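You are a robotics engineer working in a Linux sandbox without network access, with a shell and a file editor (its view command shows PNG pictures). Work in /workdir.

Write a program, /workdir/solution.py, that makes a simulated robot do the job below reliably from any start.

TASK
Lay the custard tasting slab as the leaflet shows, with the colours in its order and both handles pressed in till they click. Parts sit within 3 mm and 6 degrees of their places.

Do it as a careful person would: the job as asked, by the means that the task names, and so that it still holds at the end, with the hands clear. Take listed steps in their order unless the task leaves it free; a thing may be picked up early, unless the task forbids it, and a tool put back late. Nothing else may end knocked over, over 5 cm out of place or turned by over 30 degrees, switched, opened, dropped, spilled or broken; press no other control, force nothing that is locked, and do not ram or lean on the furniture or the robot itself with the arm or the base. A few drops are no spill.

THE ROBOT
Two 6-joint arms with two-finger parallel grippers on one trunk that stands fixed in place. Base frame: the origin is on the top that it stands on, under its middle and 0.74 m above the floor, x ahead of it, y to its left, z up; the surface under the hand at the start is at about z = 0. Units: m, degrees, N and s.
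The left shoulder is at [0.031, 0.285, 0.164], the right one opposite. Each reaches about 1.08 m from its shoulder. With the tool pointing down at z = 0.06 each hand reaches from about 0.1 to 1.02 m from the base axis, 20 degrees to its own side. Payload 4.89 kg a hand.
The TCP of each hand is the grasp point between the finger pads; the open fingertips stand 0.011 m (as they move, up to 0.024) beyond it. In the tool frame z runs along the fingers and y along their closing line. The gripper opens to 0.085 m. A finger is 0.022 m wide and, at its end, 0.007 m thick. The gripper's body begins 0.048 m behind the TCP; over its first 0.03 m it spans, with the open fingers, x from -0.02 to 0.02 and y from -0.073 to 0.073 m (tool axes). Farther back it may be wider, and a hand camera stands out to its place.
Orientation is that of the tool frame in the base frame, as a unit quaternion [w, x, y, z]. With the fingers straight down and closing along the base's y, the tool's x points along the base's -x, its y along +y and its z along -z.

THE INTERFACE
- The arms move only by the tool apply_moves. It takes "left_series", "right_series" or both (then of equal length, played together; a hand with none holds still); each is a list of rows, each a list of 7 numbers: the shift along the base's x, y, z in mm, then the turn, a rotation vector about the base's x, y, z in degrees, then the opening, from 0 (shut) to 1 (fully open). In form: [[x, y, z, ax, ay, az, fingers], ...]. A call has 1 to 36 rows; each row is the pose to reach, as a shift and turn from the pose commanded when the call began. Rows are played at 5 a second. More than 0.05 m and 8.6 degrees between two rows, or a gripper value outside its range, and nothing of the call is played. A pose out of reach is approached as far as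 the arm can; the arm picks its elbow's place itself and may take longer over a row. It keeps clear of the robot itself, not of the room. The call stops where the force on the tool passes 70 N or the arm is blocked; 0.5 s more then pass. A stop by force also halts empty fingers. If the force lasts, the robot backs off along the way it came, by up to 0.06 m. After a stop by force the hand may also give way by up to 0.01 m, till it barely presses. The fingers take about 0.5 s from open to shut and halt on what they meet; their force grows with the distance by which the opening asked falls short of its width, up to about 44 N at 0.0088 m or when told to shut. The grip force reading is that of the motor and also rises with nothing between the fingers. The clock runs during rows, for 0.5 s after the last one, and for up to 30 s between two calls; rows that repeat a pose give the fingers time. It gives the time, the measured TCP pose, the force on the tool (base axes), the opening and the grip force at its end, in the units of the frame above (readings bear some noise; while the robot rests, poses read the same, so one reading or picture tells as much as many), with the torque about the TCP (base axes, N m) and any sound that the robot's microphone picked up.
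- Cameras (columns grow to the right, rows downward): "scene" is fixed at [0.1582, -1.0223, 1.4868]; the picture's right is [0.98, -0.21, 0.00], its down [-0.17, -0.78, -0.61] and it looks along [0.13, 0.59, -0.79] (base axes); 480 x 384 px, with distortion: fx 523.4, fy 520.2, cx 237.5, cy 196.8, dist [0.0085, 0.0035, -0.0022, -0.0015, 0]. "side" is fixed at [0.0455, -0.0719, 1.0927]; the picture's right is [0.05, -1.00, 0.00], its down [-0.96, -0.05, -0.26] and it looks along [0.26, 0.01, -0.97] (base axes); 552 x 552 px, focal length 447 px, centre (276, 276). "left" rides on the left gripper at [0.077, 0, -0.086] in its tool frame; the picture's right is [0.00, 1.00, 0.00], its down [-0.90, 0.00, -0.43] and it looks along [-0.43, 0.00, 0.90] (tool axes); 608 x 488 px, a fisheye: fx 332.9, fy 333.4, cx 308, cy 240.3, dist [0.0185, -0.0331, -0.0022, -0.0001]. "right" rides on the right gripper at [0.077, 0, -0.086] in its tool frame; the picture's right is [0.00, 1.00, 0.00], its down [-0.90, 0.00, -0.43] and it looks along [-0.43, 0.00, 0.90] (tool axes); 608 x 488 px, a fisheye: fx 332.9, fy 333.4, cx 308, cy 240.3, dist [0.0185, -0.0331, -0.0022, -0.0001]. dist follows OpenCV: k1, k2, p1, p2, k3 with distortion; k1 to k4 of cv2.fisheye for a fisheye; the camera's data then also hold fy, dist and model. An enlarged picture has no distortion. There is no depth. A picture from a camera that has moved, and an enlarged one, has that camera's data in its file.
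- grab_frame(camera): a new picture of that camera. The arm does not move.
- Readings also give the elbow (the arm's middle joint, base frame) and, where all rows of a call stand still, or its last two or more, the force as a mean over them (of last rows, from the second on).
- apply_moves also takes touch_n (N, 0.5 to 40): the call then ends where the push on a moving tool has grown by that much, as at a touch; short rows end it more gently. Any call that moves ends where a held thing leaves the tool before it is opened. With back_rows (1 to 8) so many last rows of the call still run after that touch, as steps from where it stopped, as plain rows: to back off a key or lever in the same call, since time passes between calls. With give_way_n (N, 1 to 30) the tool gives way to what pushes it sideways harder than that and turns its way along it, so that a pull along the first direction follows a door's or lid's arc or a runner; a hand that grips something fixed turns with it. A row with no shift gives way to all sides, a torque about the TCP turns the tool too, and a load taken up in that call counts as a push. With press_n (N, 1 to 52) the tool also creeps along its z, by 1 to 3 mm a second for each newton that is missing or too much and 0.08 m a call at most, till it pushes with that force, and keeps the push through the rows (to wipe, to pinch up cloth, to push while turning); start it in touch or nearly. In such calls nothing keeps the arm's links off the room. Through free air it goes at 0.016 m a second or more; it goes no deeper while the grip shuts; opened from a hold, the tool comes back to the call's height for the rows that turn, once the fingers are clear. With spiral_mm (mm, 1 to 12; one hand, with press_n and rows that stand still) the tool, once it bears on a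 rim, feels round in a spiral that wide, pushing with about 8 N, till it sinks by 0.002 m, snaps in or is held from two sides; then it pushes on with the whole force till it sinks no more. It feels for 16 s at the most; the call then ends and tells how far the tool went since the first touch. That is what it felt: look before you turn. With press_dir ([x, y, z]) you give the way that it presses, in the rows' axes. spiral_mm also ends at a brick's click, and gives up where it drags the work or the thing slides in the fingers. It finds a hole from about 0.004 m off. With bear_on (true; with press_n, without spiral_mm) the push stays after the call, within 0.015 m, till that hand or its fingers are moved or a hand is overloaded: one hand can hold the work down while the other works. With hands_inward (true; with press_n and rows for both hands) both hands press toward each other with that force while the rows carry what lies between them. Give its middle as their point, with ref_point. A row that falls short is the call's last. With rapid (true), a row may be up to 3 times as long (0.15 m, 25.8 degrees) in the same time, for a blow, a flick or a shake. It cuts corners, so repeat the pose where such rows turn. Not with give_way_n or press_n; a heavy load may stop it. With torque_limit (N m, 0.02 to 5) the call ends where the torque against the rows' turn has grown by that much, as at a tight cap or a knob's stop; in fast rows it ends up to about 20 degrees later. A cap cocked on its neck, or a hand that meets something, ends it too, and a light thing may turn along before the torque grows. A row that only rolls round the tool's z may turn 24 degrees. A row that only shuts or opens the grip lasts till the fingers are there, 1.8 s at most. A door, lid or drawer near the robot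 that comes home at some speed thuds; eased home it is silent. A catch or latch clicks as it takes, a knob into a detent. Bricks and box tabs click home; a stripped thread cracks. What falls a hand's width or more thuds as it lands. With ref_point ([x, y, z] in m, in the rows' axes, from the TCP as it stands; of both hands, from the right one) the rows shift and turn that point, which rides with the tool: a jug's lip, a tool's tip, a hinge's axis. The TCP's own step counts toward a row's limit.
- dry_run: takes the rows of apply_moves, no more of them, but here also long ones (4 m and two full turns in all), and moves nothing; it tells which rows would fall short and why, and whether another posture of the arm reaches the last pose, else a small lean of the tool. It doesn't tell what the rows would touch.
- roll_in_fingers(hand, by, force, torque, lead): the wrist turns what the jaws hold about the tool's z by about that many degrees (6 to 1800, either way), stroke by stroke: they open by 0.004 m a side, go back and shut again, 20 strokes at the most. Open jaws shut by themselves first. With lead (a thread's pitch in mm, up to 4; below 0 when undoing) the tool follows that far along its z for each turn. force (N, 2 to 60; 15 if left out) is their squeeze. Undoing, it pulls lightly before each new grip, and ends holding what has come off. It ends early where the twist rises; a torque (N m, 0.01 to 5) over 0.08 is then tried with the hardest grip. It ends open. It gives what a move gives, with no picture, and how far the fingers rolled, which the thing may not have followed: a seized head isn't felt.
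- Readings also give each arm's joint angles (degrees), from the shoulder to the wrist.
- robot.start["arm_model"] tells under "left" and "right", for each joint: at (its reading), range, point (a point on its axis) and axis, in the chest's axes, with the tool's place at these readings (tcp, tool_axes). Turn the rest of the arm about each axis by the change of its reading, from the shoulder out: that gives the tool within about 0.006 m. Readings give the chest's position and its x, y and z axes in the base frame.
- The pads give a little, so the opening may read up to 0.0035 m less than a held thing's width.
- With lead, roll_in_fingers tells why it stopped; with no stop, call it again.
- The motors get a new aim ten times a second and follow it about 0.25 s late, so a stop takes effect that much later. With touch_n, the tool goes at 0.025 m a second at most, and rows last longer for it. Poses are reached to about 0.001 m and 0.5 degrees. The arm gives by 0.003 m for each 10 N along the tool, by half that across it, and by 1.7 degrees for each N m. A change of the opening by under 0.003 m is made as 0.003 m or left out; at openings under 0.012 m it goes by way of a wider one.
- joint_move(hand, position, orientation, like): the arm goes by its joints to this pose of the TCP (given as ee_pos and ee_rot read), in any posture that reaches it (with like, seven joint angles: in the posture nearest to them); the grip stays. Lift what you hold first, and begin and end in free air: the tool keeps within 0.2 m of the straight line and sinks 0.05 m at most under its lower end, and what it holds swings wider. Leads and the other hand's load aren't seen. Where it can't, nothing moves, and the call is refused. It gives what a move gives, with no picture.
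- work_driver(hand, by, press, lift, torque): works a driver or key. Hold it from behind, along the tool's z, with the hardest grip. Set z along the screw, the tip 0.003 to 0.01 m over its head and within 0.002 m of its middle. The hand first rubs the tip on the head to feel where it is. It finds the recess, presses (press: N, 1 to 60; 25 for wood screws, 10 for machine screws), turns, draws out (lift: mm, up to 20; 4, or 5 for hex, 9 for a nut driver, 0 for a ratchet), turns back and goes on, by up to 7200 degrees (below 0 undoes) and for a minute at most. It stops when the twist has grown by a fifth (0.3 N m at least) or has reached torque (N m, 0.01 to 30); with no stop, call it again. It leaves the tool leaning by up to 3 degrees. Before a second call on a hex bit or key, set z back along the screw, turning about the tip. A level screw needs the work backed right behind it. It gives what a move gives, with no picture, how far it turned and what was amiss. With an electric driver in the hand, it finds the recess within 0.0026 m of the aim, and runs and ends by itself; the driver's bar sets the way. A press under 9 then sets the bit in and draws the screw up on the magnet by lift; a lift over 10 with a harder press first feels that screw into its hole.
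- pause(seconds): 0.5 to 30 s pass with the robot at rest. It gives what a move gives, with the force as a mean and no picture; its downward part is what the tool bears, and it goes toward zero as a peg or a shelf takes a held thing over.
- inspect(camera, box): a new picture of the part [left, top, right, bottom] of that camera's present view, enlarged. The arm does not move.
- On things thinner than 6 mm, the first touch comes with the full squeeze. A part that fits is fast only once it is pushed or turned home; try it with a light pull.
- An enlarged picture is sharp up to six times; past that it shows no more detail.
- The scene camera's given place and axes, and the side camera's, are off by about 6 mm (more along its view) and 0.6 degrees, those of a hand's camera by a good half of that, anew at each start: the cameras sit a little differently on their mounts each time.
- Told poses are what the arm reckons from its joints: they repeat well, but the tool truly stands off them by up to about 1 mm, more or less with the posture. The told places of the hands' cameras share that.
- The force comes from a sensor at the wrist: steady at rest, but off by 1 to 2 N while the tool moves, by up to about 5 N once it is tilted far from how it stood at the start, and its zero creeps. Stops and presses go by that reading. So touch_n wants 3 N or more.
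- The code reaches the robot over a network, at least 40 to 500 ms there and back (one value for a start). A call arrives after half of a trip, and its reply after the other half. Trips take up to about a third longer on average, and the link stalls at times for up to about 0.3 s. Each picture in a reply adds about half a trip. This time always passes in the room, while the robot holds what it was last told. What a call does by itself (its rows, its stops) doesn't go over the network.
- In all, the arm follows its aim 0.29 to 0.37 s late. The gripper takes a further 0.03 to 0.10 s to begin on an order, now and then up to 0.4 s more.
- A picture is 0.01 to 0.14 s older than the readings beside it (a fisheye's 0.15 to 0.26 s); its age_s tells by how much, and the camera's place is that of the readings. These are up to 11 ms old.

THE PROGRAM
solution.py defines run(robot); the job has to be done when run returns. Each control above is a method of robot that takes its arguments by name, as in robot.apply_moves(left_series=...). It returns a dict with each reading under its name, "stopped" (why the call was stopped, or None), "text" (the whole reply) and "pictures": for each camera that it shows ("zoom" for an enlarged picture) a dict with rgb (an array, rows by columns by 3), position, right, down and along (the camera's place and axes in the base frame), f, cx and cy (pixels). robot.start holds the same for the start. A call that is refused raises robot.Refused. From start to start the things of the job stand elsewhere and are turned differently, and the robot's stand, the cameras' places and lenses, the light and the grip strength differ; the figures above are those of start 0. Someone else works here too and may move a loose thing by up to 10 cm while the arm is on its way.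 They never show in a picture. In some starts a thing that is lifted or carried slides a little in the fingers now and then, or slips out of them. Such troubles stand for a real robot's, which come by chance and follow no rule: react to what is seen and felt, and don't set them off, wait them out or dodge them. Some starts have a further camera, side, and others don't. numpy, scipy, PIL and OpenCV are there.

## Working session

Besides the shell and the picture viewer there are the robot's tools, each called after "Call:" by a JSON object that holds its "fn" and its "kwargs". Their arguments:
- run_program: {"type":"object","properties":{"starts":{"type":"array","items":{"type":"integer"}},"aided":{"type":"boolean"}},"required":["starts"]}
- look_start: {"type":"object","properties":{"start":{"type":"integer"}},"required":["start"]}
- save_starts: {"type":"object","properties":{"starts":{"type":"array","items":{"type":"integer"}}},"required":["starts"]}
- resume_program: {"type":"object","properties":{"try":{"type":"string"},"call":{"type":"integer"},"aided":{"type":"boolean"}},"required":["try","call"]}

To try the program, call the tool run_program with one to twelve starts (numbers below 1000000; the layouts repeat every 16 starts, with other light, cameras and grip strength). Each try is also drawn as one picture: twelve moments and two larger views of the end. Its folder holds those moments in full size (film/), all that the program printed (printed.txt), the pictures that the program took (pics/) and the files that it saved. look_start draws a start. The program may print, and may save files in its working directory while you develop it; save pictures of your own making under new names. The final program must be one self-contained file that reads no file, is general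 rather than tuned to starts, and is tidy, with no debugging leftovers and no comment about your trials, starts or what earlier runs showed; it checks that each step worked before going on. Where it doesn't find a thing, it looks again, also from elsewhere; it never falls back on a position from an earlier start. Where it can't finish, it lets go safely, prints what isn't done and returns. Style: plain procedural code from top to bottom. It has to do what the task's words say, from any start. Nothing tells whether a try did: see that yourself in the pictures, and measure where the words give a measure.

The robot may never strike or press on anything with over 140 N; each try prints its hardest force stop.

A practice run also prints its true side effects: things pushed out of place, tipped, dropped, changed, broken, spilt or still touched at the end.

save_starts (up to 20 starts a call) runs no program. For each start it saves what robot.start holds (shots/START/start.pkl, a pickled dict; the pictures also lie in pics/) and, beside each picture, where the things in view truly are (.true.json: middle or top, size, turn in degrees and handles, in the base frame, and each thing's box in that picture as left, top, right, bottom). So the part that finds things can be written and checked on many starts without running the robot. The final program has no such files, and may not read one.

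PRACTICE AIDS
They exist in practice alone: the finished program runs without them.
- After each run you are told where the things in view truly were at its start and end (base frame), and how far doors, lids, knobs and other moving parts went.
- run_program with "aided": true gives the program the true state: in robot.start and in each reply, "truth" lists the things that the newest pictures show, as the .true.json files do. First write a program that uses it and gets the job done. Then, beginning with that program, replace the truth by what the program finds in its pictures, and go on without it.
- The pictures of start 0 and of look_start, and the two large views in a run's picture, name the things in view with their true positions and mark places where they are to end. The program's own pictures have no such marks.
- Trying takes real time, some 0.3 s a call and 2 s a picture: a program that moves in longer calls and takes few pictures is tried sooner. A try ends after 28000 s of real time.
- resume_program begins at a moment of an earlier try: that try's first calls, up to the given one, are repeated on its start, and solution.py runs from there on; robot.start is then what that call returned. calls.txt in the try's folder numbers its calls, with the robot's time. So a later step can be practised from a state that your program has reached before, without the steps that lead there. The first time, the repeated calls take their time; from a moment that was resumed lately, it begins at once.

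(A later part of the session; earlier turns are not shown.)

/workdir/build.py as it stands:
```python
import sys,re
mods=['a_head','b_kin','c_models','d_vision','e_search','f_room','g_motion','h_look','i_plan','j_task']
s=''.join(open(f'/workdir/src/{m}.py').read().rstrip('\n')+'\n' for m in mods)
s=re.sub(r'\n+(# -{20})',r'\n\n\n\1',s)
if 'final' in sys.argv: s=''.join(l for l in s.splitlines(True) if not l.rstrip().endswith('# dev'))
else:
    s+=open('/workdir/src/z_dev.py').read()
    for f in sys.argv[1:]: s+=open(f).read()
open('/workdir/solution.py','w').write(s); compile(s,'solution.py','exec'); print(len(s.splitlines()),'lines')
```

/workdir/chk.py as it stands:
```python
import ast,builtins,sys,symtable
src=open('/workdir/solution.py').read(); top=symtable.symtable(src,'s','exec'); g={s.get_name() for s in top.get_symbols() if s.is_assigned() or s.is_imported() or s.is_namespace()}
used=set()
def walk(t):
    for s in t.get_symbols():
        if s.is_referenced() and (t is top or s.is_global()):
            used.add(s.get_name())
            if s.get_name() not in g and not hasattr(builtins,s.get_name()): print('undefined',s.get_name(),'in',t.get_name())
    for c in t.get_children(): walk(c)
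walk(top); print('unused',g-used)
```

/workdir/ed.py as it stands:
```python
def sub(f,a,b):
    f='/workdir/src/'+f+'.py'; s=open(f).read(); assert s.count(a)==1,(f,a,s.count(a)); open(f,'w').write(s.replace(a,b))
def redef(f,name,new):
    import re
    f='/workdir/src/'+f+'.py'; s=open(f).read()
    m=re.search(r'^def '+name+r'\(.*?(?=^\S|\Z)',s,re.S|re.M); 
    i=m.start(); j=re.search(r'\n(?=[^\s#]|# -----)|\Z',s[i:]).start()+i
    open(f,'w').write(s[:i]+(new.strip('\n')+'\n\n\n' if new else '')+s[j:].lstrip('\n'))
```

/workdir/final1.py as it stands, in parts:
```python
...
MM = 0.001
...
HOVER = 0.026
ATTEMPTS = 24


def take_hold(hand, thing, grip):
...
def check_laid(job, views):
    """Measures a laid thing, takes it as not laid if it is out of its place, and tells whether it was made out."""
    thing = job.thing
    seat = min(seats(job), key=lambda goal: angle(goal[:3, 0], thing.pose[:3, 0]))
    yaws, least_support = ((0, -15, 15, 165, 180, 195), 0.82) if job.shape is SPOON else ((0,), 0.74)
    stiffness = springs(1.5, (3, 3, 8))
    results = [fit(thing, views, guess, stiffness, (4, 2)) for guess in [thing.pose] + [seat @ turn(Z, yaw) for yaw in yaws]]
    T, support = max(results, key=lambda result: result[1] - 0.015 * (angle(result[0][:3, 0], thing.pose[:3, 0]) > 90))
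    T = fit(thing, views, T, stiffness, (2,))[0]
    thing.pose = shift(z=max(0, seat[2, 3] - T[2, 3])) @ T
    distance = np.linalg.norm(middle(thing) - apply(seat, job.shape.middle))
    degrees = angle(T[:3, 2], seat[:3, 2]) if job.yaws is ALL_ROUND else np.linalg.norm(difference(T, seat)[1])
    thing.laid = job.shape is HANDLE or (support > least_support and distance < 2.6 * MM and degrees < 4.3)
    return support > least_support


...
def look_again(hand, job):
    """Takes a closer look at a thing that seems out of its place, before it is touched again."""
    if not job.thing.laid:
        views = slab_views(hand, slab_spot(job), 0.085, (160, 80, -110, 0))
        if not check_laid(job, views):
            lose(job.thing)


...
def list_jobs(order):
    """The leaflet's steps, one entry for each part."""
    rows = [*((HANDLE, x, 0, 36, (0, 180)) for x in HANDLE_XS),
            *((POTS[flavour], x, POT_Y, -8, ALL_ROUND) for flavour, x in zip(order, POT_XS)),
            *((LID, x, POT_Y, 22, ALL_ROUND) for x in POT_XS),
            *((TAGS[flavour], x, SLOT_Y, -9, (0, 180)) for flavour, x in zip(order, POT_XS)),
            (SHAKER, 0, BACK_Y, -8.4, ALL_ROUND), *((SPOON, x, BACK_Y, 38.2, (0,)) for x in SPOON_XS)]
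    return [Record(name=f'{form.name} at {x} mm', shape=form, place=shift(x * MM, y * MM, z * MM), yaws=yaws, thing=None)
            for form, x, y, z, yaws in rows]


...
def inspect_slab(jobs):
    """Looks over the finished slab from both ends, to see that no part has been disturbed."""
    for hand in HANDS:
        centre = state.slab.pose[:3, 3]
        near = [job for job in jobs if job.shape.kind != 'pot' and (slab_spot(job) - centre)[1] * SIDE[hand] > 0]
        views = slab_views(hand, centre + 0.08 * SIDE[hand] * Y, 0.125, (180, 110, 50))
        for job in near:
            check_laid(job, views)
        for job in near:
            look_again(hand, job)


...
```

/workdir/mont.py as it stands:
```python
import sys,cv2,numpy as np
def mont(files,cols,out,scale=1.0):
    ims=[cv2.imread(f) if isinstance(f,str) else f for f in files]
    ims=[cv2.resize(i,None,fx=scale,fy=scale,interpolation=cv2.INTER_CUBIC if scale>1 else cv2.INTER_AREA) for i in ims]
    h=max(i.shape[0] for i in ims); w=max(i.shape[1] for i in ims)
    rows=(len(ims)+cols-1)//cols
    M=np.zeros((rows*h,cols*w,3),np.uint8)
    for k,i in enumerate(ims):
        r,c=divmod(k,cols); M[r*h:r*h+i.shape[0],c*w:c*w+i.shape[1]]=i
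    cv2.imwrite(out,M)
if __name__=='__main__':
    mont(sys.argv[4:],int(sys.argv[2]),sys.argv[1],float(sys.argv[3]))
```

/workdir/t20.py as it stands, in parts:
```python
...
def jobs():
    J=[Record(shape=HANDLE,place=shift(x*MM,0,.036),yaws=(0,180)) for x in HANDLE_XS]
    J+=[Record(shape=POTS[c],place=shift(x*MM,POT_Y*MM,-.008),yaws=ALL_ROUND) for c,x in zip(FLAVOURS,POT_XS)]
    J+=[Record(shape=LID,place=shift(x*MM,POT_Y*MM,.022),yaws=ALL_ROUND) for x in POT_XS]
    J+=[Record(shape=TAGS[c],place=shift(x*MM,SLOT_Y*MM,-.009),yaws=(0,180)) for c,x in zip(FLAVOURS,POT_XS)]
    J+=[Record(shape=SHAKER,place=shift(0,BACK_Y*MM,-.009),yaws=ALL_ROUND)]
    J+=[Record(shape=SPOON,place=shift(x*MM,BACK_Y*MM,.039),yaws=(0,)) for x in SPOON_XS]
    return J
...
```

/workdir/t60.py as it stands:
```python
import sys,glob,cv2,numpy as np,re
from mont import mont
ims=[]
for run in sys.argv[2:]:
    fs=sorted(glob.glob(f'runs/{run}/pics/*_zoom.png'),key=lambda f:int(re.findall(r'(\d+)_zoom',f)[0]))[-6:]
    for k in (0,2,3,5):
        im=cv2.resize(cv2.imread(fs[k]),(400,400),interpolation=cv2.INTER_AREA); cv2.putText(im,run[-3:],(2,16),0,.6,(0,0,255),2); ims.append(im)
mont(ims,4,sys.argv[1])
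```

```bash
cd /workdir; cat > p26.py <<'EOF'
from ed import *
sub('j_task',"ATTEMPTS = 24\n","ATTEMPTS = 24\nTOLERANCE = 3 * MM, 6\n")
sub('j_task',"distance < 2.6 * MM and degrees < 4.3)","distance < job.limits[0] and degrees < job.limits[1])")
sub('j_task','''    """The leaflet's steps, one entry for each part."""''','''    """The leaflet's steps, one entry for each part; its limits leave a margin within the tolerance."""''')
sub('j_task','''yaws=yaws, thing=None)
            for form, x, y, z, yaws in rows]''','''yaws=yaws, thing=None,
                   limits=(2.6 * MM, 3.6 if form.kind == 'tag' else 4.3)) for form, x, y, z, yaws in rows]''')
sub('j_task','''    """Looks over the finished slab from both ends, to see that no part has been disturbed."""
''','''    """Looks over the finished slab from both ends; a step before the last is undone only for a part out of tolerance."""
    for job in jobs:
        if job.shape is not jobs[-1].shape:
            job.limits = TOLERANCE
''')
sub('j_task','''        for job in near:
            look_again(hand, job)
''','''        for job in near:
            look_again(hand, job)
            if not job.thing.laid:
                print(f'{job.name}: it is out of its place at the last look')
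''')
EOF
python p26.py && python build.py final && python chk.py; cp solution.py final2.py; diff final1.py final2.py
```

```text
1837 lines
unused {'run'}
1434a1435
> TOLERANCE = 3 * MM, 6
1562c1563
<     thing.laid = job.shape is HANDLE or (support > least_support and distance < 2.6 * MM and degrees < 4.3)
---
>     thing.laid = job.shape is HANDLE or (support > least_support and distance < job.limits[0] and degrees < job.limits[1])
1761c1762
<     """The leaflet's steps, one entry for each part."""
---
>     """The leaflet's steps, one entry for each part; its limits leave a margin within the tolerance."""
1767,1768c1768,1769
<     return [Record(name=f'{form.name} at {x} mm', shape=form, place=shift(x * MM, y * MM, z * MM), yaws=yaws, thing=None)
<             for form, x, y, z, yaws in rows]
---
>     return [Record(name=f'{form.name} at {x} mm', shape=form, place=shift(x * MM, y * MM, z * MM), yaws=yaws, thing=None,
>                    limits=(2.6 * MM, 3.6 if form.kind == 'tag' else 4.3)) for form, x, y, z, yaws in rows]
1798c1799,1802
<     """Looks over the finished slab from both ends, to see that no part has been disturbed."""
---
>     """Looks over the finished slab from both ends; a step before the last is undone only for a part out of tolerance."""
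>     for job in jobs:
>         if job.shape is not jobs[-1].shape:
>             job.limits = TOLERANCE
1806a1811,1812
>             if not job.thing.laid:
>                 print(f'{job.name}: it is out of its place at the last look')
```

Call:
{"fn": "run_program", "kwargs": {"starts": [158,159,160,161,162,163,164,165,166,167,168,169], "aided": false}}

```text
start 158: the program ran to its end; ended at 1321 s after 728 calls; force stops 0; side effects: none; picture: runs/029_start158/film.png
truly, at the start (base frame, m): marble slab middle [0.392, 0.06, 0.011], turned 96.0 degrees; yellow custard pot middle [0.253, 0.384, 0.027], turned -90.0 degrees; yellow flavour tag middle [0.275, -0.217, 0.027], turned -84.0 degrees; brown custard pot middle [0.376, 0.32, 0.027], turned 74.0 degrees; brown flavour tag middle [0.215, -0.223, 0.027], turned -84.0 degrees; pink custard pot middle [0.253, 0.472, 0.027], turned -90.0 degrees; pink flavour tag middle [0.281, -0.282, 0.027], turned -84.0 degrees; green custard pot middle [0.34, 0.472, 0.027], turned -90.0 degrees; green flavour tag middle [0.221, -0.288, 0.027], turned -84.0 degrees; glass lid middle [0.416, 0.472, 0.024], turned -90.0 degrees; glass lid middle [0.496, 0.472, 0.024], turned -90.0 degrees; glass lid middle [0.463, 0.301, 0.024], turned -60.0 degrees; glass lid middle [0.496, 0.384, 0.024], turned -90.0 degrees; tasting spoon middle [0.435, -0.212, 0.024], turned -84.0 degrees; tasting spoon middle [0.44, -0.265, 0.024], turned -84.0 degrees; tasting spoon middle [0.445, -0.317, 0.024], turned -84.0 degrees
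truly, at the end (base frame, m): marble slab middle [0.392, 0.06, 0.011], turned 96.0 degrees; yellow custard pot middle [0.407, -0.044, 0.032], turned -25.0 degrees; yellow flavour tag middle [0.466, -0.038, 0.031], turned -85.0 degrees; brown custard pot middle [0.4, 0.025, 0.032], turned -20.0 degrees; brown flavour tag middle [0.459, 0.032, 0.031], turned -84.0 degrees; pink custard pot middle [0.393, 0.095, 0.032], turned -41.0 degrees; pink flavour tag middle [0.452, 0.101, 0.031], turned 96.0 degrees; green custard pot middle [0.386, 0.165, 0.032], turned 132.0 degrees; green flavour tag middle [0.446, 0.171, 0.031], turned -84.0 degrees; glass lid middle [0.393, 0.094, 0.059], turned 156.0 degrees; glass lid middle [0.386, 0.165, 0.059], turned 165.0 degrees; glass lid middle [0.406, -0.045, 0.059], turned -155.0 degrees; glass lid middle [0.4, 0.024, 0.059], turned 175.0 degrees; tasting spoon middle [0.346, -0.06, 0.061], turned 95.0 degrees; tasting spoon middle [0.341, -0.004, 0.061], turned 94.0 degrees; tasting spoon middle [0.329, 0.112, 0.061], turned 98.0 degrees
shaker at 0 mm: the shaker is not where it was
spoon at -115 mm: the spoon does not sit right
spoon at 115 mm: the spoon does not sit right
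The slab is laid.

start 159: the program ran to its end; ended at 1292 s after 711 calls; force stops 0; side effects: none; picture: runs/029_start159/film.png
truly, at the start (base frame, m): marble slab middle [0.334, 0.073, 0.011], turned -92.0 degrees; yellow custard pot middle [0.253, 0.384, 0.027], turned -90.0 degrees; yellow flavour tag middle [0.293, -0.17, 0.027], turned -90.0 degrees; brown custard pot middle [0.34, 0.384, 0.027], turned -90.0 degrees; brown flavour tag middle [0.233, -0.17, 0.027], turned -90.0 degrees; pink custard pot middle [0.253, 0.472, 0.027], turned -90.0 degrees; pink flavour tag middle [0.293, -0.235, 0.027], turned -90.0 degrees; green custard pot middle [0.325, 0.476, 0.027], turned 171.0 degrees; green flavour tag middle [0.233, -0.235, 0.027], turned -90.0 degrees; glass lid middle [0.416, 0.472, 0.024], turned -90.0 degrees; glass lid middle [0.523, 0.482, 0.024], turned -152.0 degrees; glass lid middle [0.416, 0.384, 0.024], turned -90.0 degrees; glass lid middle [0.49, 0.309, 0.024], turned -4.0 degrees; tasting spoon middle [0.452, -0.18, 0.024], turned -90.0 degrees; tasting spoon middle [0.452, -0.233, 0.024], turned -90.0 degrees; tasting spoon middle [0.452, -0.286, 0.024], turned -90.0 degrees
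truly, at the end (base frame, m): marble slab middle [0.334, 0.073, 0.011], turned -92.0 degrees; yellow custard pot middle [0.333, 0.178, 0.032], turned -37.0 degrees; yellow flavour tag middle [0.273, 0.181, 0.031], turned -92.0 degrees; brown custard pot middle [0.331, 0.108, 0.032], turned -175.0 degrees; brown flavour tag middle [0.271, 0.111, 0.031], turned -91.0 degrees; pink custard pot middle [0.329, 0.039, 0.032], turned -57.0 degrees; pink flavour tag middle [0.269, 0.041, 0.031], turned -91.0 degrees; green custard pot middle [0.326, -0.032, 0.032], turned 52.0 degrees; green flavour tag middle [0.266, -0.029, 0.031], turned -92.0 degrees; glass lid middle [0.329, 0.038, 0.059], turned 173.0 degrees; glass lid middle [0.326, -0.032, 0.059], turned 108.0 degrees; glass lid middle [0.331, 0.109, 0.059], turned -180.0 degrees; glass lid middle [0.334, 0.178, 0.059], turned -84.0 degrees; tasting spoon middle [0.395, 0.186, 0.061], turned -91.0 degrees; tasting spoon middle [0.393, 0.13, 0.061], turned -90.0 degrees; tasting spoon middle [0.39, 0.014, 0.061], turned -93.0 degrees
handle at -162 mm: the handle slipped out
handle at 162 mm: the handle slipped out
handle at 162 mm: the handle slipped out
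pink tag at 35 mm: the pink tag is not where it was
spoon at 58 mm: the spoon is not where it was
The slab is laid.

start 160: the program ran to its end; ended at 1080 s after 585 calls; force stops 0; side effects: none; picture: runs/029_start160/film.png
truly, at the start (base frame, m): marble slab middle [0.334, 0.055, 0.011], turned -91.0 degrees; yellow custard pot middle [0.253, 0.384, 0.027], turned -90.0 degrees; yellow flavour tag middle [0.289, -0.184, 0.027], turned -92.0 degrees; brown custard pot middle [0.38, 0.389, 0.027], turned -30.0 degrees; brown flavour tag middle [0.229, -0.181, 0.027], turned -92.0 degrees; pink custard pot middle [0.253, 0.472, 0.027], turned -90.0 degrees; pink flavour tag middle [0.286, -0.249, 0.027], turned -92.0 degrees; green custard pot middle [0.34, 0.472, 0.027], turned -90.0 degrees; green flavour tag middle [0.226, -0.246, 0.027], turned -92.0 degrees; glass lid middle [0.416, 0.472, 0.024], turned -90.0 degrees; glass lid middle [0.52, 0.464, 0.024], turned 21.0 degrees; glass lid middle [0.381, 0.296, 0.024], turned 97.0 degrees; glass lid middle [0.526, 0.368, 0.024], turned -172.0 degrees; tasting spoon middle [0.447, -0.201, 0.024], turned -92.0 degrees; tasting spoon middle [0.445, -0.254, 0.024], turned -92.0 degrees; tasting spoon middle [0.443, -0.307, 0.024], turned -92.0 degrees
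truly, at the end (base frame, m): marble slab middle [0.334, 0.055, 0.011], turned -91.0 degrees; yellow custard pot middle [0.332, 0.16, 0.032], turned 161.0 degrees; yellow flavour tag middle [0.273, 0.162, 0.031], turned -91.0 degrees; brown custard pot middle [0.33, 0.09, 0.032], turned -2.0 degrees; brown flavour tag middle [0.271, 0.092, 0.031], turned -91.0 degrees; pink custard pot middle [0.328, 0.02, 0.032], turned 105.0 degrees; pink flavour tag middle [0.269, 0.021, 0.031], turned -91.0 degrees; green custard pot middle [0.328, -0.05, 0.032], turned 96.0 degrees; green flavour tag middle [0.268, -0.048, 0.031], turned -92.0 degrees; glass lid middle [0.329, 0.02, 0.059], turned -90.0 degrees; glass lid middle [0.327, -0.049, 0.059], turned 27.0 degrees; glass lid middle [0.333, 0.16, 0.059], turned 148.0 degrees; glass lid middle [0.331, 0.09, 0.059], turned -150.0 degrees; tasting spoon middle [0.394, 0.168, 0.061], turned -90.0 degrees; tasting spoon middle [0.393, 0.111, 0.061], turned -91.0 degrees; tasting spoon middle [0.39, -0.005, 0.061], turned -90.0 degrees
The slab is laid.

start 161: the program ran to its end; ended at 1205 s after 654 calls; force stops 0; side effects: none; picture: runs/029_start161/film.png
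truly, at the start (base frame, m): marble slab middle [0.361, 0.062, 0.011], turned -89.0 degrees; yellow custard pot middle [0.253, 0.384, 0.027], turned -90.0 degrees; yellow flavour tag middle [0.293, -0.17, 0.027], turned -90.0 degrees; brown custard pot middle [0.34, 0.384, 0.027], turned -90.0 degrees; brown flavour tag middle [0.233, -0.17, 0.027], turned -90.0 degrees; pink custard pot middle [0.253, 0.472, 0.027], turned -90.0 degrees; pink flavour tag middle [0.293, -0.235, 0.027], turned -90.0 degrees; green custard pot middle [0.34, 0.472, 0.027], turned -90.0 degrees; green flavour tag middle [0.233, -0.235, 0.027], turned -90.0 degrees; glass lid middle [0.416, 0.472, 0.024], turned -90.0 degrees; glass lid middle [0.496, 0.472, 0.024], turned -90.0 degrees; glass lid middle [0.416, 0.384, 0.024], turned -90.0 degrees; glass lid middle [0.534, 0.338, 0.023], turned -101.0 degrees; tasting spoon middle [0.453, -0.18, 0.024], turned -90.0 degrees; tasting spoon middle [0.453, -0.233, 0.024], turned -90.0 degrees; tasting spoon middle [0.453, -0.286, 0.024], turned -90.0 degrees
truly, at the end (base frame, m): marble slab middle [0.361, 0.062, 0.011], turned -89.0 degrees; yellow custard pot middle [0.354, 0.167, 0.032], turned -168.0 degrees; yellow flavour tag middle [0.295, 0.165, 0.031], turned -89.0 degrees; brown custard pot middle [0.357, 0.097, 0.032], turned 162.0 degrees; brown flavour tag middle [0.296, 0.096, 0.031], turned -88.0 degrees; pink custard pot middle [0.358, 0.027, 0.032], turned 159.0 degrees; pink flavour tag middle [0.298, 0.025, 0.031], turned -89.0 degrees; green custard pot middle [0.359, -0.043, 0.032], turned 153.0 degrees; green flavour tag middle [0.3, -0.044, 0.031], turned -89.0 degrees; glass lid middle [0.357, 0.026,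 0.059], turned 146.0 degrees; glass lid middle [0.36, -0.044, 0.059], turned 168.0 degrees; glass lid middle [0.355, 0.166, 0.059], turned -179.0 degrees; glass lid middle [0.357, 0.097, 0.059], turned -49.0 degrees; tasting spoon middle [0.417, 0.177, 0.061], turned -89.0 degrees; tasting spoon middle [0.418, 0.122, 0.061], turned -89.0 degrees; tasting spoon middle [0.421, 0.005, 0.061], turned -89.0 degrees
The slab is laid.

start 162: the program ran to its end; ended at 1524 s after 706 calls; force stops 0; side effects: none; picture: runs/029_start162/film.png
truly, at the start (base frame, m): marble slab middle [0.37, 0.055, 0.011], turned -90.0 degrees; yellow custard pot middle [0.253, 0.384, 0.027], turned -90.0 degrees; yellow flavour tag middle [0.293, -0.17, 0.027], turned -90.0 degrees; brown custard pot middle [0.362, 0.375, 0.027], turned -40.0 degrees; brown flavour tag middle [0.233, -0.17, 0.027], turned -90.0 degrees; pink custard pot middle [0.253, 0.472, 0.027], turned -90.0 degrees; pink flavour tag middle [0.293, -0.235, 0.027], turned -90.0 degrees; green custard pot middle [0.34, 0.472, 0.027], turned -90.0 degrees; green flavour tag middle [0.233, -0.235, 0.027], turned -90.0 degrees; glass lid middle [0.416, 0.472, 0.024], turned -90.0 degrees; glass lid middle [0.518, 0.5, 0.024], turned -22.0 degrees; glass lid middle [0.451, 0.303, 0.024], turned 16.0 degrees; glass lid middle [0.496, 0.384, 0.024], turned -90.0 degrees; tasting spoon middle [0.453, -0.18, 0.024], turned -90.0 degrees; tasting spoon middle [0.453, -0.233, 0.024], turned -90.0 degrees; tasting spoon middle [0.453, -0.286, 0.024], turned -90.0 degrees
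truly, at the end (base frame, m): marble slab middle [0.37, 0.055, 0.011], turned -89.0 degrees; yellow custard pot middle [0.365, 0.16, 0.032], turned 177.0 degrees; yellow flavour tag middle [0.304, 0.159, 0.031], turned -89.0 degrees; brown custard pot middle [0.366, 0.09, 0.032], turned -163.0 degrees; brown flavour tag middle [0.305, 0.09, 0.031], turned -89.0 degrees; pink custard pot middle [0.366, 0.02, 0.032], turned 142.0 degrees; pink flavour tag middle [0.306, 0.019, 0.031], turned -89.0 degrees; green custard pot middle [0.366, -0.05, 0.032], turned 125.0 degrees; green flavour tag middle [0.306, -0.05, 0.031], turned -89.0 degrees; glass lid middle [0.366, 0.02, 0.059], turned 125.0 degrees; glass lid middle [0.367, -0.051, 0.059], turned -162.0 degrees; glass lid middle [0.365, 0.16, 0.059], turned -94.0 degrees; glass lid middle [0.366, 0.089, 0.059], turned 149.0 degrees; tasting spoon middle [0.426, 0.17, 0.061], turned -90.0 degrees; tasting spoon middle [0.426, 0.114, 0.061], turned -89.0 degrees; tasting spoon middle [0.428, -0.003, 0.061], turned -89.0 degrees
handle at -162 mm: the handle slipped out
handle at -162 mm: the handle slipped out
The slab is laid.

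start 163: the program ran to its end; ended at 1310 s after 704 calls; force stops 0; side effects: none; picture: runs/029_start163/film.png
truly, at the start (base frame, m): marble slab middle [0.403, 0.058, 0.011], turned -90.0 degrees; yellow custard pot middle [0.253, 0.384, 0.027], turned -90.0 degrees; yellow flavour tag middle [0.293, -0.17, 0.027], turned -90.0 degrees; brown custard pot middle [0.392, 0.384, 0.027], turned 33.0 degrees; brown flavour tag middle [0.233, -0.17, 0.027], turned -90.0 degrees; pink custard pot middle [0.253, 0.472, 0.027], turned -90.0 degrees; pink flavour tag middle [0.293, -0.235, 0.027], turned -90.0 degrees; green custard pot middle [0.34, 0.472, 0.027], turned -90.0 degrees; green flavour tag middle [0.233, -0.235, 0.027], turned -90.0 degrees; glass lid middle [0.416, 0.472, 0.024], turned -90.0 degrees; glass lid middle [0.507, 0.505, 0.024], turned 162.0 degrees; glass lid middle [0.382, 0.298, 0.024], turned 1.0 degrees; glass lid middle [0.496, 0.384, 0.024], turned -90.0 degrees; tasting spoon middle [0.452, -0.18, 0.024], turned -90.0 degrees; tasting spoon middle [0.452, -0.233, 0.024], turned -90.0 degrees; tasting spoon middle [0.452, -0.286, 0.024], turned -90.0 degrees
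truly, at the end (base frame, m): marble slab middle [0.403, 0.058, 0.011], turned -90.0 degrees; yellow custard pot middle [0.399, 0.163, 0.032], turned 158.0 degrees; yellow flavour tag middle [0.339, 0.164, 0.031], turned -90.0 degrees; brown custard pot middle [0.398, 0.094, 0.032], turned 77.0 degrees; brown flavour tag middle [0.339, 0.094, 0.031], turned -89.0 degrees; pink custard pot middle [0.398, 0.024, 0.032], turned 114.0 degrees; pink flavour tag middle [0.339, 0.024, 0.031], turned -90.0 degrees; green custard pot middle [0.399, -0.047, 0.032], turned 102.0 degrees; green flavour tag middle [0.339, -0.047, 0.031], turned -90.0 degrees; glass lid middle [0.399, 0.023, 0.059], turned -111.0 degrees; glass lid middle [0.4, -0.047, 0.059], turned 143.0 degrees; glass lid middle [0.399, 0.163, 0.059], turned 11.0 degrees; glass lid middle [0.399, 0.093, 0.059], turned -90.0 degrees; tasting spoon middle [0.46, 0.173, 0.061], turned -90.0 degrees; tasting spoon middle [0.461, 0.116, 0.061], turned -89.0 degrees; tasting spoon middle [0.46, 0.0, 0.061], turned -91.0 degrees
spoon at 115 mm: the spoon is not where it was
spoon at 115 mm: the spoon does not sit right
The slab is laid.

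start 164: the program ran to its end; ended at 1335 s after 677 calls; force stops 0; side effects: none; picture: runs/029_start164/film.png
truly, at the start (base frame, m): marble slab middle [0.325, 0.076, 0.011], turned -95.0 degrees; yellow custard pot middle [0.22, 0.369, 0.027], turned 2.0 degrees; yellow flavour tag middle [0.239, -0.199, 0.027], turned -88.0 degrees; brown custard pot middle [0.29, 0.384, 0.027], turned -90.0 degrees; brown flavour tag middle [0.179, -0.201, 0.027], turned -88.0 degrees; pink custard pot middle [0.203, 0.472, 0.027], turned -90.0 degrees; pink flavour tag middle [0.241, -0.264, 0.027], turned -89.0 degrees; green custard pot middle [0.29, 0.472, 0.027], turned -90.0 degrees; green flavour tag middle [0.182, -0.266, 0.027], turned -88.0 degrees; glass lid middle [0.366, 0.472, 0.024], turned -90.0 degrees; glass lid middle [0.465, 0.482, 0.024], turned 75.0 degrees; glass lid middle [0.366, 0.384, 0.024], turned -90.0 degrees; glass lid middle [0.488, 0.391, 0.022], turned -44.0 degrees; tasting spoon middle [0.399, -0.203, 0.024], turned -88.0 degrees; tasting spoon middle [0.401, -0.256, 0.024], turned -88.0 degrees; tasting spoon middle [0.403, -0.309, 0.024], turned -88.0 degrees
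truly, at the end (base frame, m): marble slab middle [0.325, 0.076, 0.011], turned -95.0 degrees; yellow custard pot middle [0.331, 0.181, 0.032], turned -108.0 degrees; yellow flavour tag middle [0.271, 0.185, 0.031], turned -95.0 degrees; brown custard pot middle [0.324, 0.111, 0.032], turned 168.0 degrees; brown flavour tag middle [0.264, 0.116, 0.031], turned -95.0 degrees; pink custard pot middle [0.319, 0.041, 0.032], turned 146.0 degrees; pink flavour tag middle [0.259, 0.046, 0.031], turned -95.0 degrees; green custard pot middle [0.312, -0.029, 0.032], turned 114.0 degrees; green flavour tag middle [0.253, -0.023, 0.031], turned -95.0 degrees; glass lid middle [0.325, 0.111, 0.059], turned -73.0 degrees; glass lid middle [0.312, -0.029, 0.059], turned -71.0 degrees; glass lid middle [0.33, 0.181, 0.059], turned -66.0 degrees; glass lid middle [0.318, 0.041, 0.059], turned -4.0 degrees; tasting spoon middle [0.393, 0.186, 0.061], turned -94.0 degrees; tasting spoon middle [0.387, 0.129, 0.061], turned -94.0 degrees; tasting spoon middle [0.378, 0.014, 0.061], turned -96.0 degrees
pink pot at 35 mm: the pink pot is not where it was
The slab is laid.

start 165: the program ran to its end; ended at 1106 s after 615 calls; force stops 0; side effects: none; picture: runs/029_start165/film.png
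truly, at the start (base frame, m): marble slab middle [0.387, 0.058, 0.011], turned -89.0 degrees; yellow custard pot middle [0.253, 0.384, 0.027], turned -90.0 degrees; yellow flavour tag middle [0.279, -0.174, 0.027], turned -91.0 degrees; brown custard pot middle [0.34, 0.384, 0.027], turned -90.0 degrees; brown flavour tag middle [0.219, -0.173, 0.027], turned -91.0 degrees; pink custard pot middle [0.253, 0.472, 0.027], turned -90.0 degrees; pink flavour tag middle [0.277, -0.239, 0.027], turned -91.0 degrees; green custard pot middle [0.34, 0.472, 0.027], turned -90.0 degrees; green flavour tag middle [0.217, -0.238, 0.027], turned -91.0 degrees; glass lid middle [0.416, 0.472, 0.024], turned -90.0 degrees; glass lid middle [0.496, 0.472, 0.024], turned -90.0 degrees; glass lid middle [0.452, 0.293, 0.024], turned -172.0 degrees; glass lid middle [0.496, 0.384, 0.024], turned -90.0 degrees; tasting spoon middle [0.438, -0.188, 0.024], turned -91.0 degrees; tasting spoon middle [0.437, -0.241, 0.024], turned -91.0 degrees; tasting spoon middle [0.436, -0.294, 0.024], turned -91.0 degrees
truly, at the end (base frame, m): marble slab middle [0.387, 0.058, 0.011], turned -89.0 degrees; yellow custard pot middle [0.381, 0.163, 0.032], turned 161.0 degrees; yellow flavour tag middle [0.321, 0.162, 0.031], turned -89.0 degrees; brown custard pot middle [0.383, 0.093, 0.032], turned -66.0 degrees; brown flavour tag middle [0.322, 0.091, 0.031], turned -88.0 degrees; pink custard pot middle [0.384, 0.023, 0.032], turned 112.0 degrees; pink flavour tag middle [0.324, 0.021, 0.031], turned -89.0 degrees; green custard pot middle [0.385, -0.047, 0.032], turned 109.0 degrees; green flavour tag middle [0.325, -0.048, 0.031], turned -89.0 degrees; glass lid middle [0.384, 0.022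, 0.059], turned -74.0 degrees; glass lid middle [0.385, -0.048, 0.059], turned 112.0 degrees; glass lid middle [0.381, 0.163, 0.059], turned -137.0 degrees; glass lid middle [0.383, 0.093, 0.059], turned -60.0 degrees; tasting spoon middle [0.443, 0.173, 0.061], turned -89.0 degrees; tasting spoon middle [0.443, 0.117, 0.061], turned -89.0 degrees; tasting spoon middle [0.446, 0.002, 0.061], turned -88.0 degrees
spoon at 58 mm: the spoon has shifted in the hand
The slab is laid.

start 166: the program ran to its end; ended at 1295 s after 653 calls; force stops 0; side effects: none; picture: runs/029_start166/film.png
truly, at the start (base frame, m): marble slab middle [0.403, 0.012, 0.011], turned -86.0 degrees; yellow custard pot middle [0.253, 0.334, 0.027], turned -90.0 degrees; yellow flavour tag middle [0.26, -0.283, 0.027], turned -77.0 degrees; brown custard pot middle [0.34, 0.334, 0.027], turned -90.0 degrees; brown flavour tag middle [0.202, -0.297, 0.027], turned -77.0 degrees; pink custard pot middle [0.253, 0.422, 0.027], turned -90.0 degrees; pink flavour tag middle [0.275, -0.347, 0.027], turned -77.0 degrees; green custard pot middle [0.34, 0.422, 0.027], turned -90.0 degrees; green flavour tag middle [0.216, -0.36, 0.027], turned -77.0 degrees; glass lid middle [0.416, 0.422, 0.024], turned -90.0 degrees; glass lid middle [0.541, 0.449, 0.021], turned -131.0 degrees; glass lid middle [0.416, 0.334, 0.024], turned -90.0 degrees; glass lid middle [0.519, 0.316, 0.024], turned -9.0 degrees; tasting spoon middle [0.418, -0.257, 0.024], turned -77.0 degrees; tasting spoon middle [0.43, -0.308, 0.024], turned -77.0 degrees; tasting spoon middle [0.442, -0.36, 0.024], turned -77.0 degrees
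truly, at the end (base frame, m): marble slab middle [0.403, 0.012, 0.011], turned -86.0 degrees; yellow custard pot middle [0.392, 0.116, 0.032], turned -141.0 degrees; yellow flavour tag middle [0.332, 0.113, 0.031], turned -87.0 degrees; brown custard pot middle [0.397, 0.047, 0.032], turned 176.0 degrees; brown flavour tag middle [0.337, 0.043, 0.031], turned -87.0 degrees; pink custard pot middle [0.401, -0.023, 0.032], turned -169.0 degrees; pink flavour tag middle [0.341, -0.027, 0.031], turned -87.0 degrees; green custard pot middle [0.406, -0.093, 0.032], turned 151.0 degrees; green flavour tag middle [0.346, -0.096, 0.031], turned -87.0 degrees; glass lid middle [0.402, -0.024, 0.059], turned 169.0 degrees; glass lid middle [0.406, -0.092, 0.059], turned -90.0 degrees; glass lid middle [0.393, 0.116, 0.059], turned 176.0 degrees; glass lid middle [0.397, 0.046, 0.059], turned -91.0 degrees; tasting spoon middle [0.453, 0.131, 0.061], turned -88.0 degrees; tasting spoon middle [0.457, 0.074, 0.061], turned -88.0 degrees; tasting spoon middle [0.465, -0.041, 0.061], turned -87.0 degrees
yellow pot at -105 mm: the yellow pot is not where it was
The slab is laid.

start 167: the program ran to its end; ended at 1304 s after 660 calls; force stops 0; side effects: none; picture: runs/029_start167/film.png
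truly, at the start (base frame, m): marble slab middle [0.391, 0.068, 0.011], turned -93.0 degrees; yellow custard pot middle [0.253, 0.384, 0.027], turned -90.0 degrees; yellow flavour tag middle [0.293, -0.17, 0.027], turned -90.0 degrees; brown custard pot middle [0.34, 0.384, 0.027], turned -90.0 degrees; brown flavour tag middle [0.233, -0.17, 0.027], turned -90.0 degrees; pink custard pot middle [0.253, 0.472, 0.027], turned -90.0 degrees; pink flavour tag middle [0.293, -0.235, 0.027], turned -90.0 degrees; green custard pot middle [0.34, 0.472, 0.027], turned -90.0 degrees; green flavour tag middle [0.233, -0.235, 0.027], turned -90.0 degrees; glass lid middle [0.399, 0.303, 0.024], turned -69.0 degrees; glass lid middle [0.527, 0.525, 0.022], turned -141.0 degrees; glass lid middle [0.416, 0.384, 0.024], turned -90.0 degrees; glass lid middle [0.495, 0.307, 0.024], turned -91.0 degrees; tasting spoon middle [0.453, -0.18, 0.024], turned -90.0 degrees; tasting spoon middle [0.453, -0.233, 0.024], turned -90.0 degrees; tasting spoon middle [0.453, -0.286, 0.024], turned -90.0 degrees
truly, at the end (base frame, m): marble slab middle [0.391, 0.068, 0.011], turned -93.0 degrees; yellow custard pot middle [0.391, 0.173, 0.032], turned -152.0 degrees; yellow flavour tag middle [0.332, 0.176, 0.031], turned -93.0 degrees; brown custard pot middle [0.389, 0.103, 0.032], turned -167.0 degrees; brown flavour tag middle [0.329, 0.106, 0.031], turned -92.0 degrees; pink custard pot middle [0.385, 0.034, 0.032], turned 177.0 degrees; pink flavour tag middle [0.325, 0.037, 0.031], turned -93.0 degrees; green custard pot middle [0.382, -0.036, 0.032], turned 156.0 degrees; green flavour tag middle [0.322, -0.034, 0.031], turned -92.0 degrees; glass lid middle [0.391, 0.172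, 0.059], turned -142.0 degrees; glass lid middle [0.382, -0.036, 0.059], turned 177.0 degrees; glass lid middle [0.385, 0.033, 0.059], turned 172.0 degrees; glass lid middle [0.389, 0.102, 0.059], turned -167.0 degrees; tasting spoon middle [0.453, 0.181, 0.061], turned -93.0 degrees; tasting spoon middle [0.45, 0.124, 0.061], turned -92.0 degrees; tasting spoon middle [0.446, 0.007, 0.061], turned -91.0 degrees
brown tag at -35 mm: the brown tag is not where it was
spoon at 58 mm: the spoon is not where it was
spoon at 115 mm: the spoon has shifted in the hand
The slab is laid.

start 168: the program ran to its end; ended at 1291 s after 689 calls; force stops 0; side effects: none; picture: runs/029_start168/film.png
truly, at the start (base frame, m): marble slab middle [0.408, -0.038, 0.011], turned -83.0 degrees; yellow custard pot middle [0.253, 0.284, 0.027], turned -90.0 degrees; yellow flavour tag middle [0.293, -0.27, 0.027], turned -90.0 degrees; brown custard pot middle [0.34, 0.284, 0.027], turned -90.0 degrees; brown flavour tag middle [0.233, -0.27, 0.027], turned -90.0 degrees; pink custard pot middle [0.253, 0.372, 0.027], turned -90.0 degrees; pink flavour tag middle [0.293, -0.335, 0.027], turned -90.0 degrees; green custard pot middle [0.34, 0.372, 0.027], turned -90.0 degrees; green flavour tag middle [0.233, -0.335, 0.027], turned -90.0 degrees; glass lid middle [0.416, 0.372, 0.024], turned -90.0 degrees; glass lid middle [0.542, 0.372, 0.021], turned -93.0 degrees; glass lid middle [0.419, 0.299, 0.024], turned 8.0 degrees; glass lid middle [0.527, 0.257, 0.024], turned 10.0 degrees; tasting spoon middle [0.453, -0.28, 0.024], turned -90.0 degrees; tasting spoon middle [0.453, -0.333, 0.024], turned -90.0 degrees; tasting spoon middle [0.453, -0.386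, 0.024], turned -90.0 degrees
truly, at the end (base frame, m): marble slab middle [0.408, -0.038, 0.011], turned -83.0 degrees; yellow custard pot middle [0.391, 0.065, 0.032], turned -115.0 degrees; yellow flavour tag middle [0.331, 0.058, 0.031], turned -82.0 degrees; brown custard pot middle [0.4, -0.004, 0.032], turned -143.0 degrees; brown flavour tag middle [0.34, -0.011, 0.031], turned -82.0 degrees; pink custard pot middle [0.408, -0.073, 0.032], turned -138.0 degrees; pink flavour tag middle [0.349, -0.081, 0.031], turned -82.0 degrees; green custard pot middle [0.417, -0.143, 0.032], turned -152.0 degrees; green flavour tag middle [0.358, -0.15, 0.031], turned -83.0 degrees; glass lid middle [0.409, -0.074, 0.059], turned -166.0 degrees; glass lid middle [0.417, -0.142, 0.059], turned -56.0 degrees; glass lid middle [0.4, -0.004, 0.059], turned -48.0 degrees; glass lid middle [0.391, 0.065, 0.059], turned -29.0 degrees; tasting spoon middle [0.451, 0.084, 0.061], turned -82.0 degrees; tasting spoon middle [0.458, 0.027, 0.061], turned -82.0 degrees; tasting spoon middle [0.473, -0.088, 0.061], turned -82.0 degrees
spoon at 115 mm: the spoon is not where it was
The slab is laid.

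start 169: the program ran to its end; ended at 1422 s after 724 calls; force stops 0; side effects: none; picture: runs/029_start169/film.png
truly, at the start (base frame, m): marble slab middle [0.388, 0.062, 0.011], turned -96.0 degrees; yellow custard pot middle [0.272, 0.401, 0.027], turned -90.0 degrees; yellow flavour tag middle [0.279, -0.219, 0.027], turned -83.0 degrees; brown custard pot middle [0.366, 0.311, 0.027], turned 2.0 degrees; brown flavour tag middle [0.219, -0.226, 0.027], turned -83.0 degrees; pink custard pot middle [0.273, 0.489, 0.027], turned -90.0 degrees; pink flavour tag middle [0.287, -0.283, 0.027], turned -83.0 degrees; green custard pot middle [0.34, 0.451, 0.027], turned -2.0 degrees; green flavour tag middle [0.228, -0.291, 0.027], turned -83.0 degrees; glass lid middle [0.436, 0.487, 0.024], turned -90.0 degrees; glass lid middle [0.537, 0.503, 0.024], turned -104.0 degrees; glass lid middle [0.435, 0.399, 0.024], turned -90.0 degrees; glass lid middle [0.515, 0.399, 0.024], turned -90.0 degrees; tasting spoon middle [0.438, -0.208, 0.024], turned -83.0 degrees; tasting spoon middle [0.445, -0.261, 0.024], turned -83.0 degrees; tasting spoon middle [0.452, -0.313, 0.024], turned -83.0 degrees
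truly, at the end (base frame, m): marble slab middle [0.388, 0.062, 0.011], turned -96.0 degrees; yellow custard pot middle [0.396, 0.167, 0.032], turned -22.0 degrees; yellow flavour tag middle [0.337, 0.173, 0.031], turned -96.0 degrees; brown custard pot middle [0.389, 0.097, 0.032], turned -64.0 degrees; brown flavour tag middle [0.329, 0.103, 0.031], turned -96.0 degrees; pink custard pot middle [0.38, 0.028, 0.032], turned -50.0 degrees; pink flavour tag middle [0.321, 0.034, 0.031], turned 84.0 degrees; green custard pot middle [0.373, -0.042, 0.032], turned -91.0 degrees; green flavour tag middle [0.313, -0.035, 0.031], turned -97.0 degrees; glass lid middle [0.38, 0.027, 0.059], turned -161.0 degrees; glass lid middle [0.373, -0.043, 0.059], turned -165.0 degrees; glass lid middle [0.397, 0.166, 0.059], turned -142.0 degrees; glass lid middle [0.39, 0.097, 0.059], turned -141.0 degrees; tasting spoon middle [0.459, 0.17, 0.061], turned -95.0 degrees; tasting spoon middle [0.452, 0.113, 0.061], turned -96.0 degrees; tasting spoon middle [0.44, -0.002, 0.061], turned -96.0 degrees
spoon at -115 mm: the spoon has shifted in the hand
spoon at 115 mm: the fingers missed the spoon
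The slab is laid.
```

```bash
cd /workdir; cat > t63.py <<'EOF'
import numpy as np
# slab x y yaw | pot,tag(+yaw) for yellow brown pink green | lids | spoons (+yaw)
D={158:"392 60 96|407 -44 466 -38 -85 400 25 459 32 -84 393 95 452 101 96 386 165 446 171 -84|393 94 386 165 406 -45 400 24|346 -60 95 341 -4 94 329 112 98",
159:"334 73 -92|333 178 273 181 -92 331 108 271 111 -91 329 39 269 41 -91 326 -32 266 -29 -92|329 38 326 -32 331 109 334 178|395 186 -91 393 130 -90 390 14 -93",
160:"334 55 -91|332 160 273 162 -91 330 90 271 92 -91 328 20 269 21 -91 328 -50 268 -48 -92|329 20 327 -49 333 160 331 90|394 168 -90 393 111 -91 390 -5 -90",
161:"361 62 -89|354 167 295 165 -89 357 97 296 96 -88 358 27 298 25 -89 359 -43 300 -44 -89|357 26 360 -44 355 166 357 97|417 177 -89 418 122 -89 421 5 -89",
162:"370 55 -89|365 160 304 159 -89 366 90 305 90 -89 366 20 306 19 -89 366 -50 306 -50 -89|366 20 367 -51 365 160 366 89|426 170 -90 426 114 -89 428 -3 -89",
163:"403 58 -90|399 163 339 164 -90 398 94 339 94 -89 398 24 339 24 -90 399 -47 339 -47 -90|399 23 400 -47 399 163 399 93|460 173 -90 461 116 -89 460 0 -91",
164:"325 76 -95|331 181 271 185 -95 324 111 264 116 -95 319 41 259 46 -95 312 -29 253 -23 -95|325 111 312 -29 330 181 318 41|393 186 -94 387 129 -94 378 14 -96",
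165:"387 58 -89|381 163 321 162 -89 383 93 322 91 -88 384 23 324 21 -89 385 -47 325 -48 -89|384 22 385 -48 381 163 383 93|443 173 -89 443 117 -89 446 2 -88",
166:"403 12 -86|392 116 332 113 -87 397 47 337 43 -87 401 -23 341 -27 -87 406 -93 346 -96 -87|402 -24 406 -92 393 116 397 46|453 131 -88 457 74 -88 465 -41 -87",
167:"391 68 -93|391 173 332 176 -93 389 103 329 106 -92 385 34 325 37 -93 382 -36 322 -34 -92|391 172 382 -36 385 33 389 102|453 181 -93 450 124 -92 446 7 -91",
168:"408 -38 -83|391 65 331 58 -82 400 -4 340 -11 -82 408 -73 349 -81 -82 417 -143 358 -150 -83|409 -74 417 -142 400 -4 391 65|451 84 -82 458 27 -82 473 -88 -82",
169:"388 62 -96|396 167 337 173 -96 389 97 329 103 -96 380 28 321 34 84 373 -42 313 -35 -97|380 27 373 -43 397 166 390 97|459 170 -95 452 113 -96 440 -2 -96"}
for k,s in D.items():
    S,P,L,Sp=[np.array(p.split(),float) for p in s.split('|')]; a=np.radians(S[2]); R=np.array([[np.cos(a),-np.sin(a)],[np.sin(a),np.cos(a)]])
    loc=lambda p:(p-S[:2])@R; P=P.reshape(4,5); L=L.reshape(4,2); Sp=Sp.reshape(3,3); xs=np.array([-105,-35,35,105]); o=np.ones(4)
    d=lambda p,q:np.linalg.norm(p-q,axis=1).max(); l=loc(L); l=l[np.argsort(l[:,0])]
    print(k,'mm: pots %.1f tags %.1f lids %.1f spoons %.1f'%(d(loc(P[:,:2]),np.c_[xs,-4*o]),d(loc(P[:,2:4]),np.c_[xs,-64*o]),d(l,np.c_[xs,-4*o]),d(loc(Sp[:,:2]),np.c_[[-115,-58,58],[58]*3])),'deg: tags',np.abs((P[:,4]-S[2]+90)%180-90).max(),'spoons',np.abs(Sp[:,2]-S[2]).max())
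EOF
python t63.py; sed -i 's/for k in (0,2,3,5)/for k in (0,3)/; s/(400,400)/(330,330)/; s/mont(ims,4/mont(ims,6/' t60.py; python t60.py v/m1.png 029_start15{8,9} 029_start16{0,1,2,3,4,5,6,7,8,9}
python - <<'EOF'
import glob,re,cv2
from mont import mont
fs=sorted(glob.glob('runs/029_start169/pics/*_zoom.png'),key=lambda f:int(re.findall(r'(\d+)_zoom',f)[0]))[-30:-6]
ims=[]
for f in fs:
    im=cv2.resize(cv2.imread(f),(260,260),interpolation=cv2.INTER_AREA); cv2.putText(im,f[-12:-9],(2,16),0,.6,(0,0,255),2); ims.append(im)
mont(ims,6,'v/m2.png')
EOF
```

```text
158 mm: pots 1.0 tags 1.3 lids 1.7 spoons 0.8 deg: tags 1.0 spoons 2.0
159 mm: pots 0.9 tags 1.1 lids 0.9 spoons 1.4 deg: tags 1.0 spoons 2.0
160 mm: pots 1.4 tags 1.5 lids 1.5 spoons 1.4 deg: tags 1.0 spoons 1.0
161 mm: pots 1.2 tags 1.2 lids 1.5 spoons 1.0 deg: tags 1.0 spoons 0.0
162 mm: pots 1.8 tags 2.1 lids 1.3 spoons 1.4 deg: tags 0.0 spoons 1.0
163 mm: pots 1.4 tags 1.0 lids 1.0 spoons 1.0 deg: tags 1.0 spoons 1.0
164 mm: pots 1.1 tags 1.3 lids 1.0 spoons 0.9 deg: tags 0.0 spoons 1.0
165 mm: pots 0.6 tags 1.0 lids 1.0 spoons 1.0 deg: tags 1.0 spoons 1.0
166 mm: pots 0.6 tags 1.3 lids 1.4 spoons 0.8 deg: tags 1.0 spoons 2.0
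167 mm: pots 1.5 tags 0.7 lids 1.8 spoons 2.3 deg: tags 1.0 spoons 2.0
168 mm: pots 0.8 tags 0.8 lids 1.0 spoons 1.0 deg: tags 1.0 spoons 1.0
169 mm: pots 1.3 tags 1.7 lids 2.3 spoons 1.3 deg: tags 1.0 spoons 1.0
```

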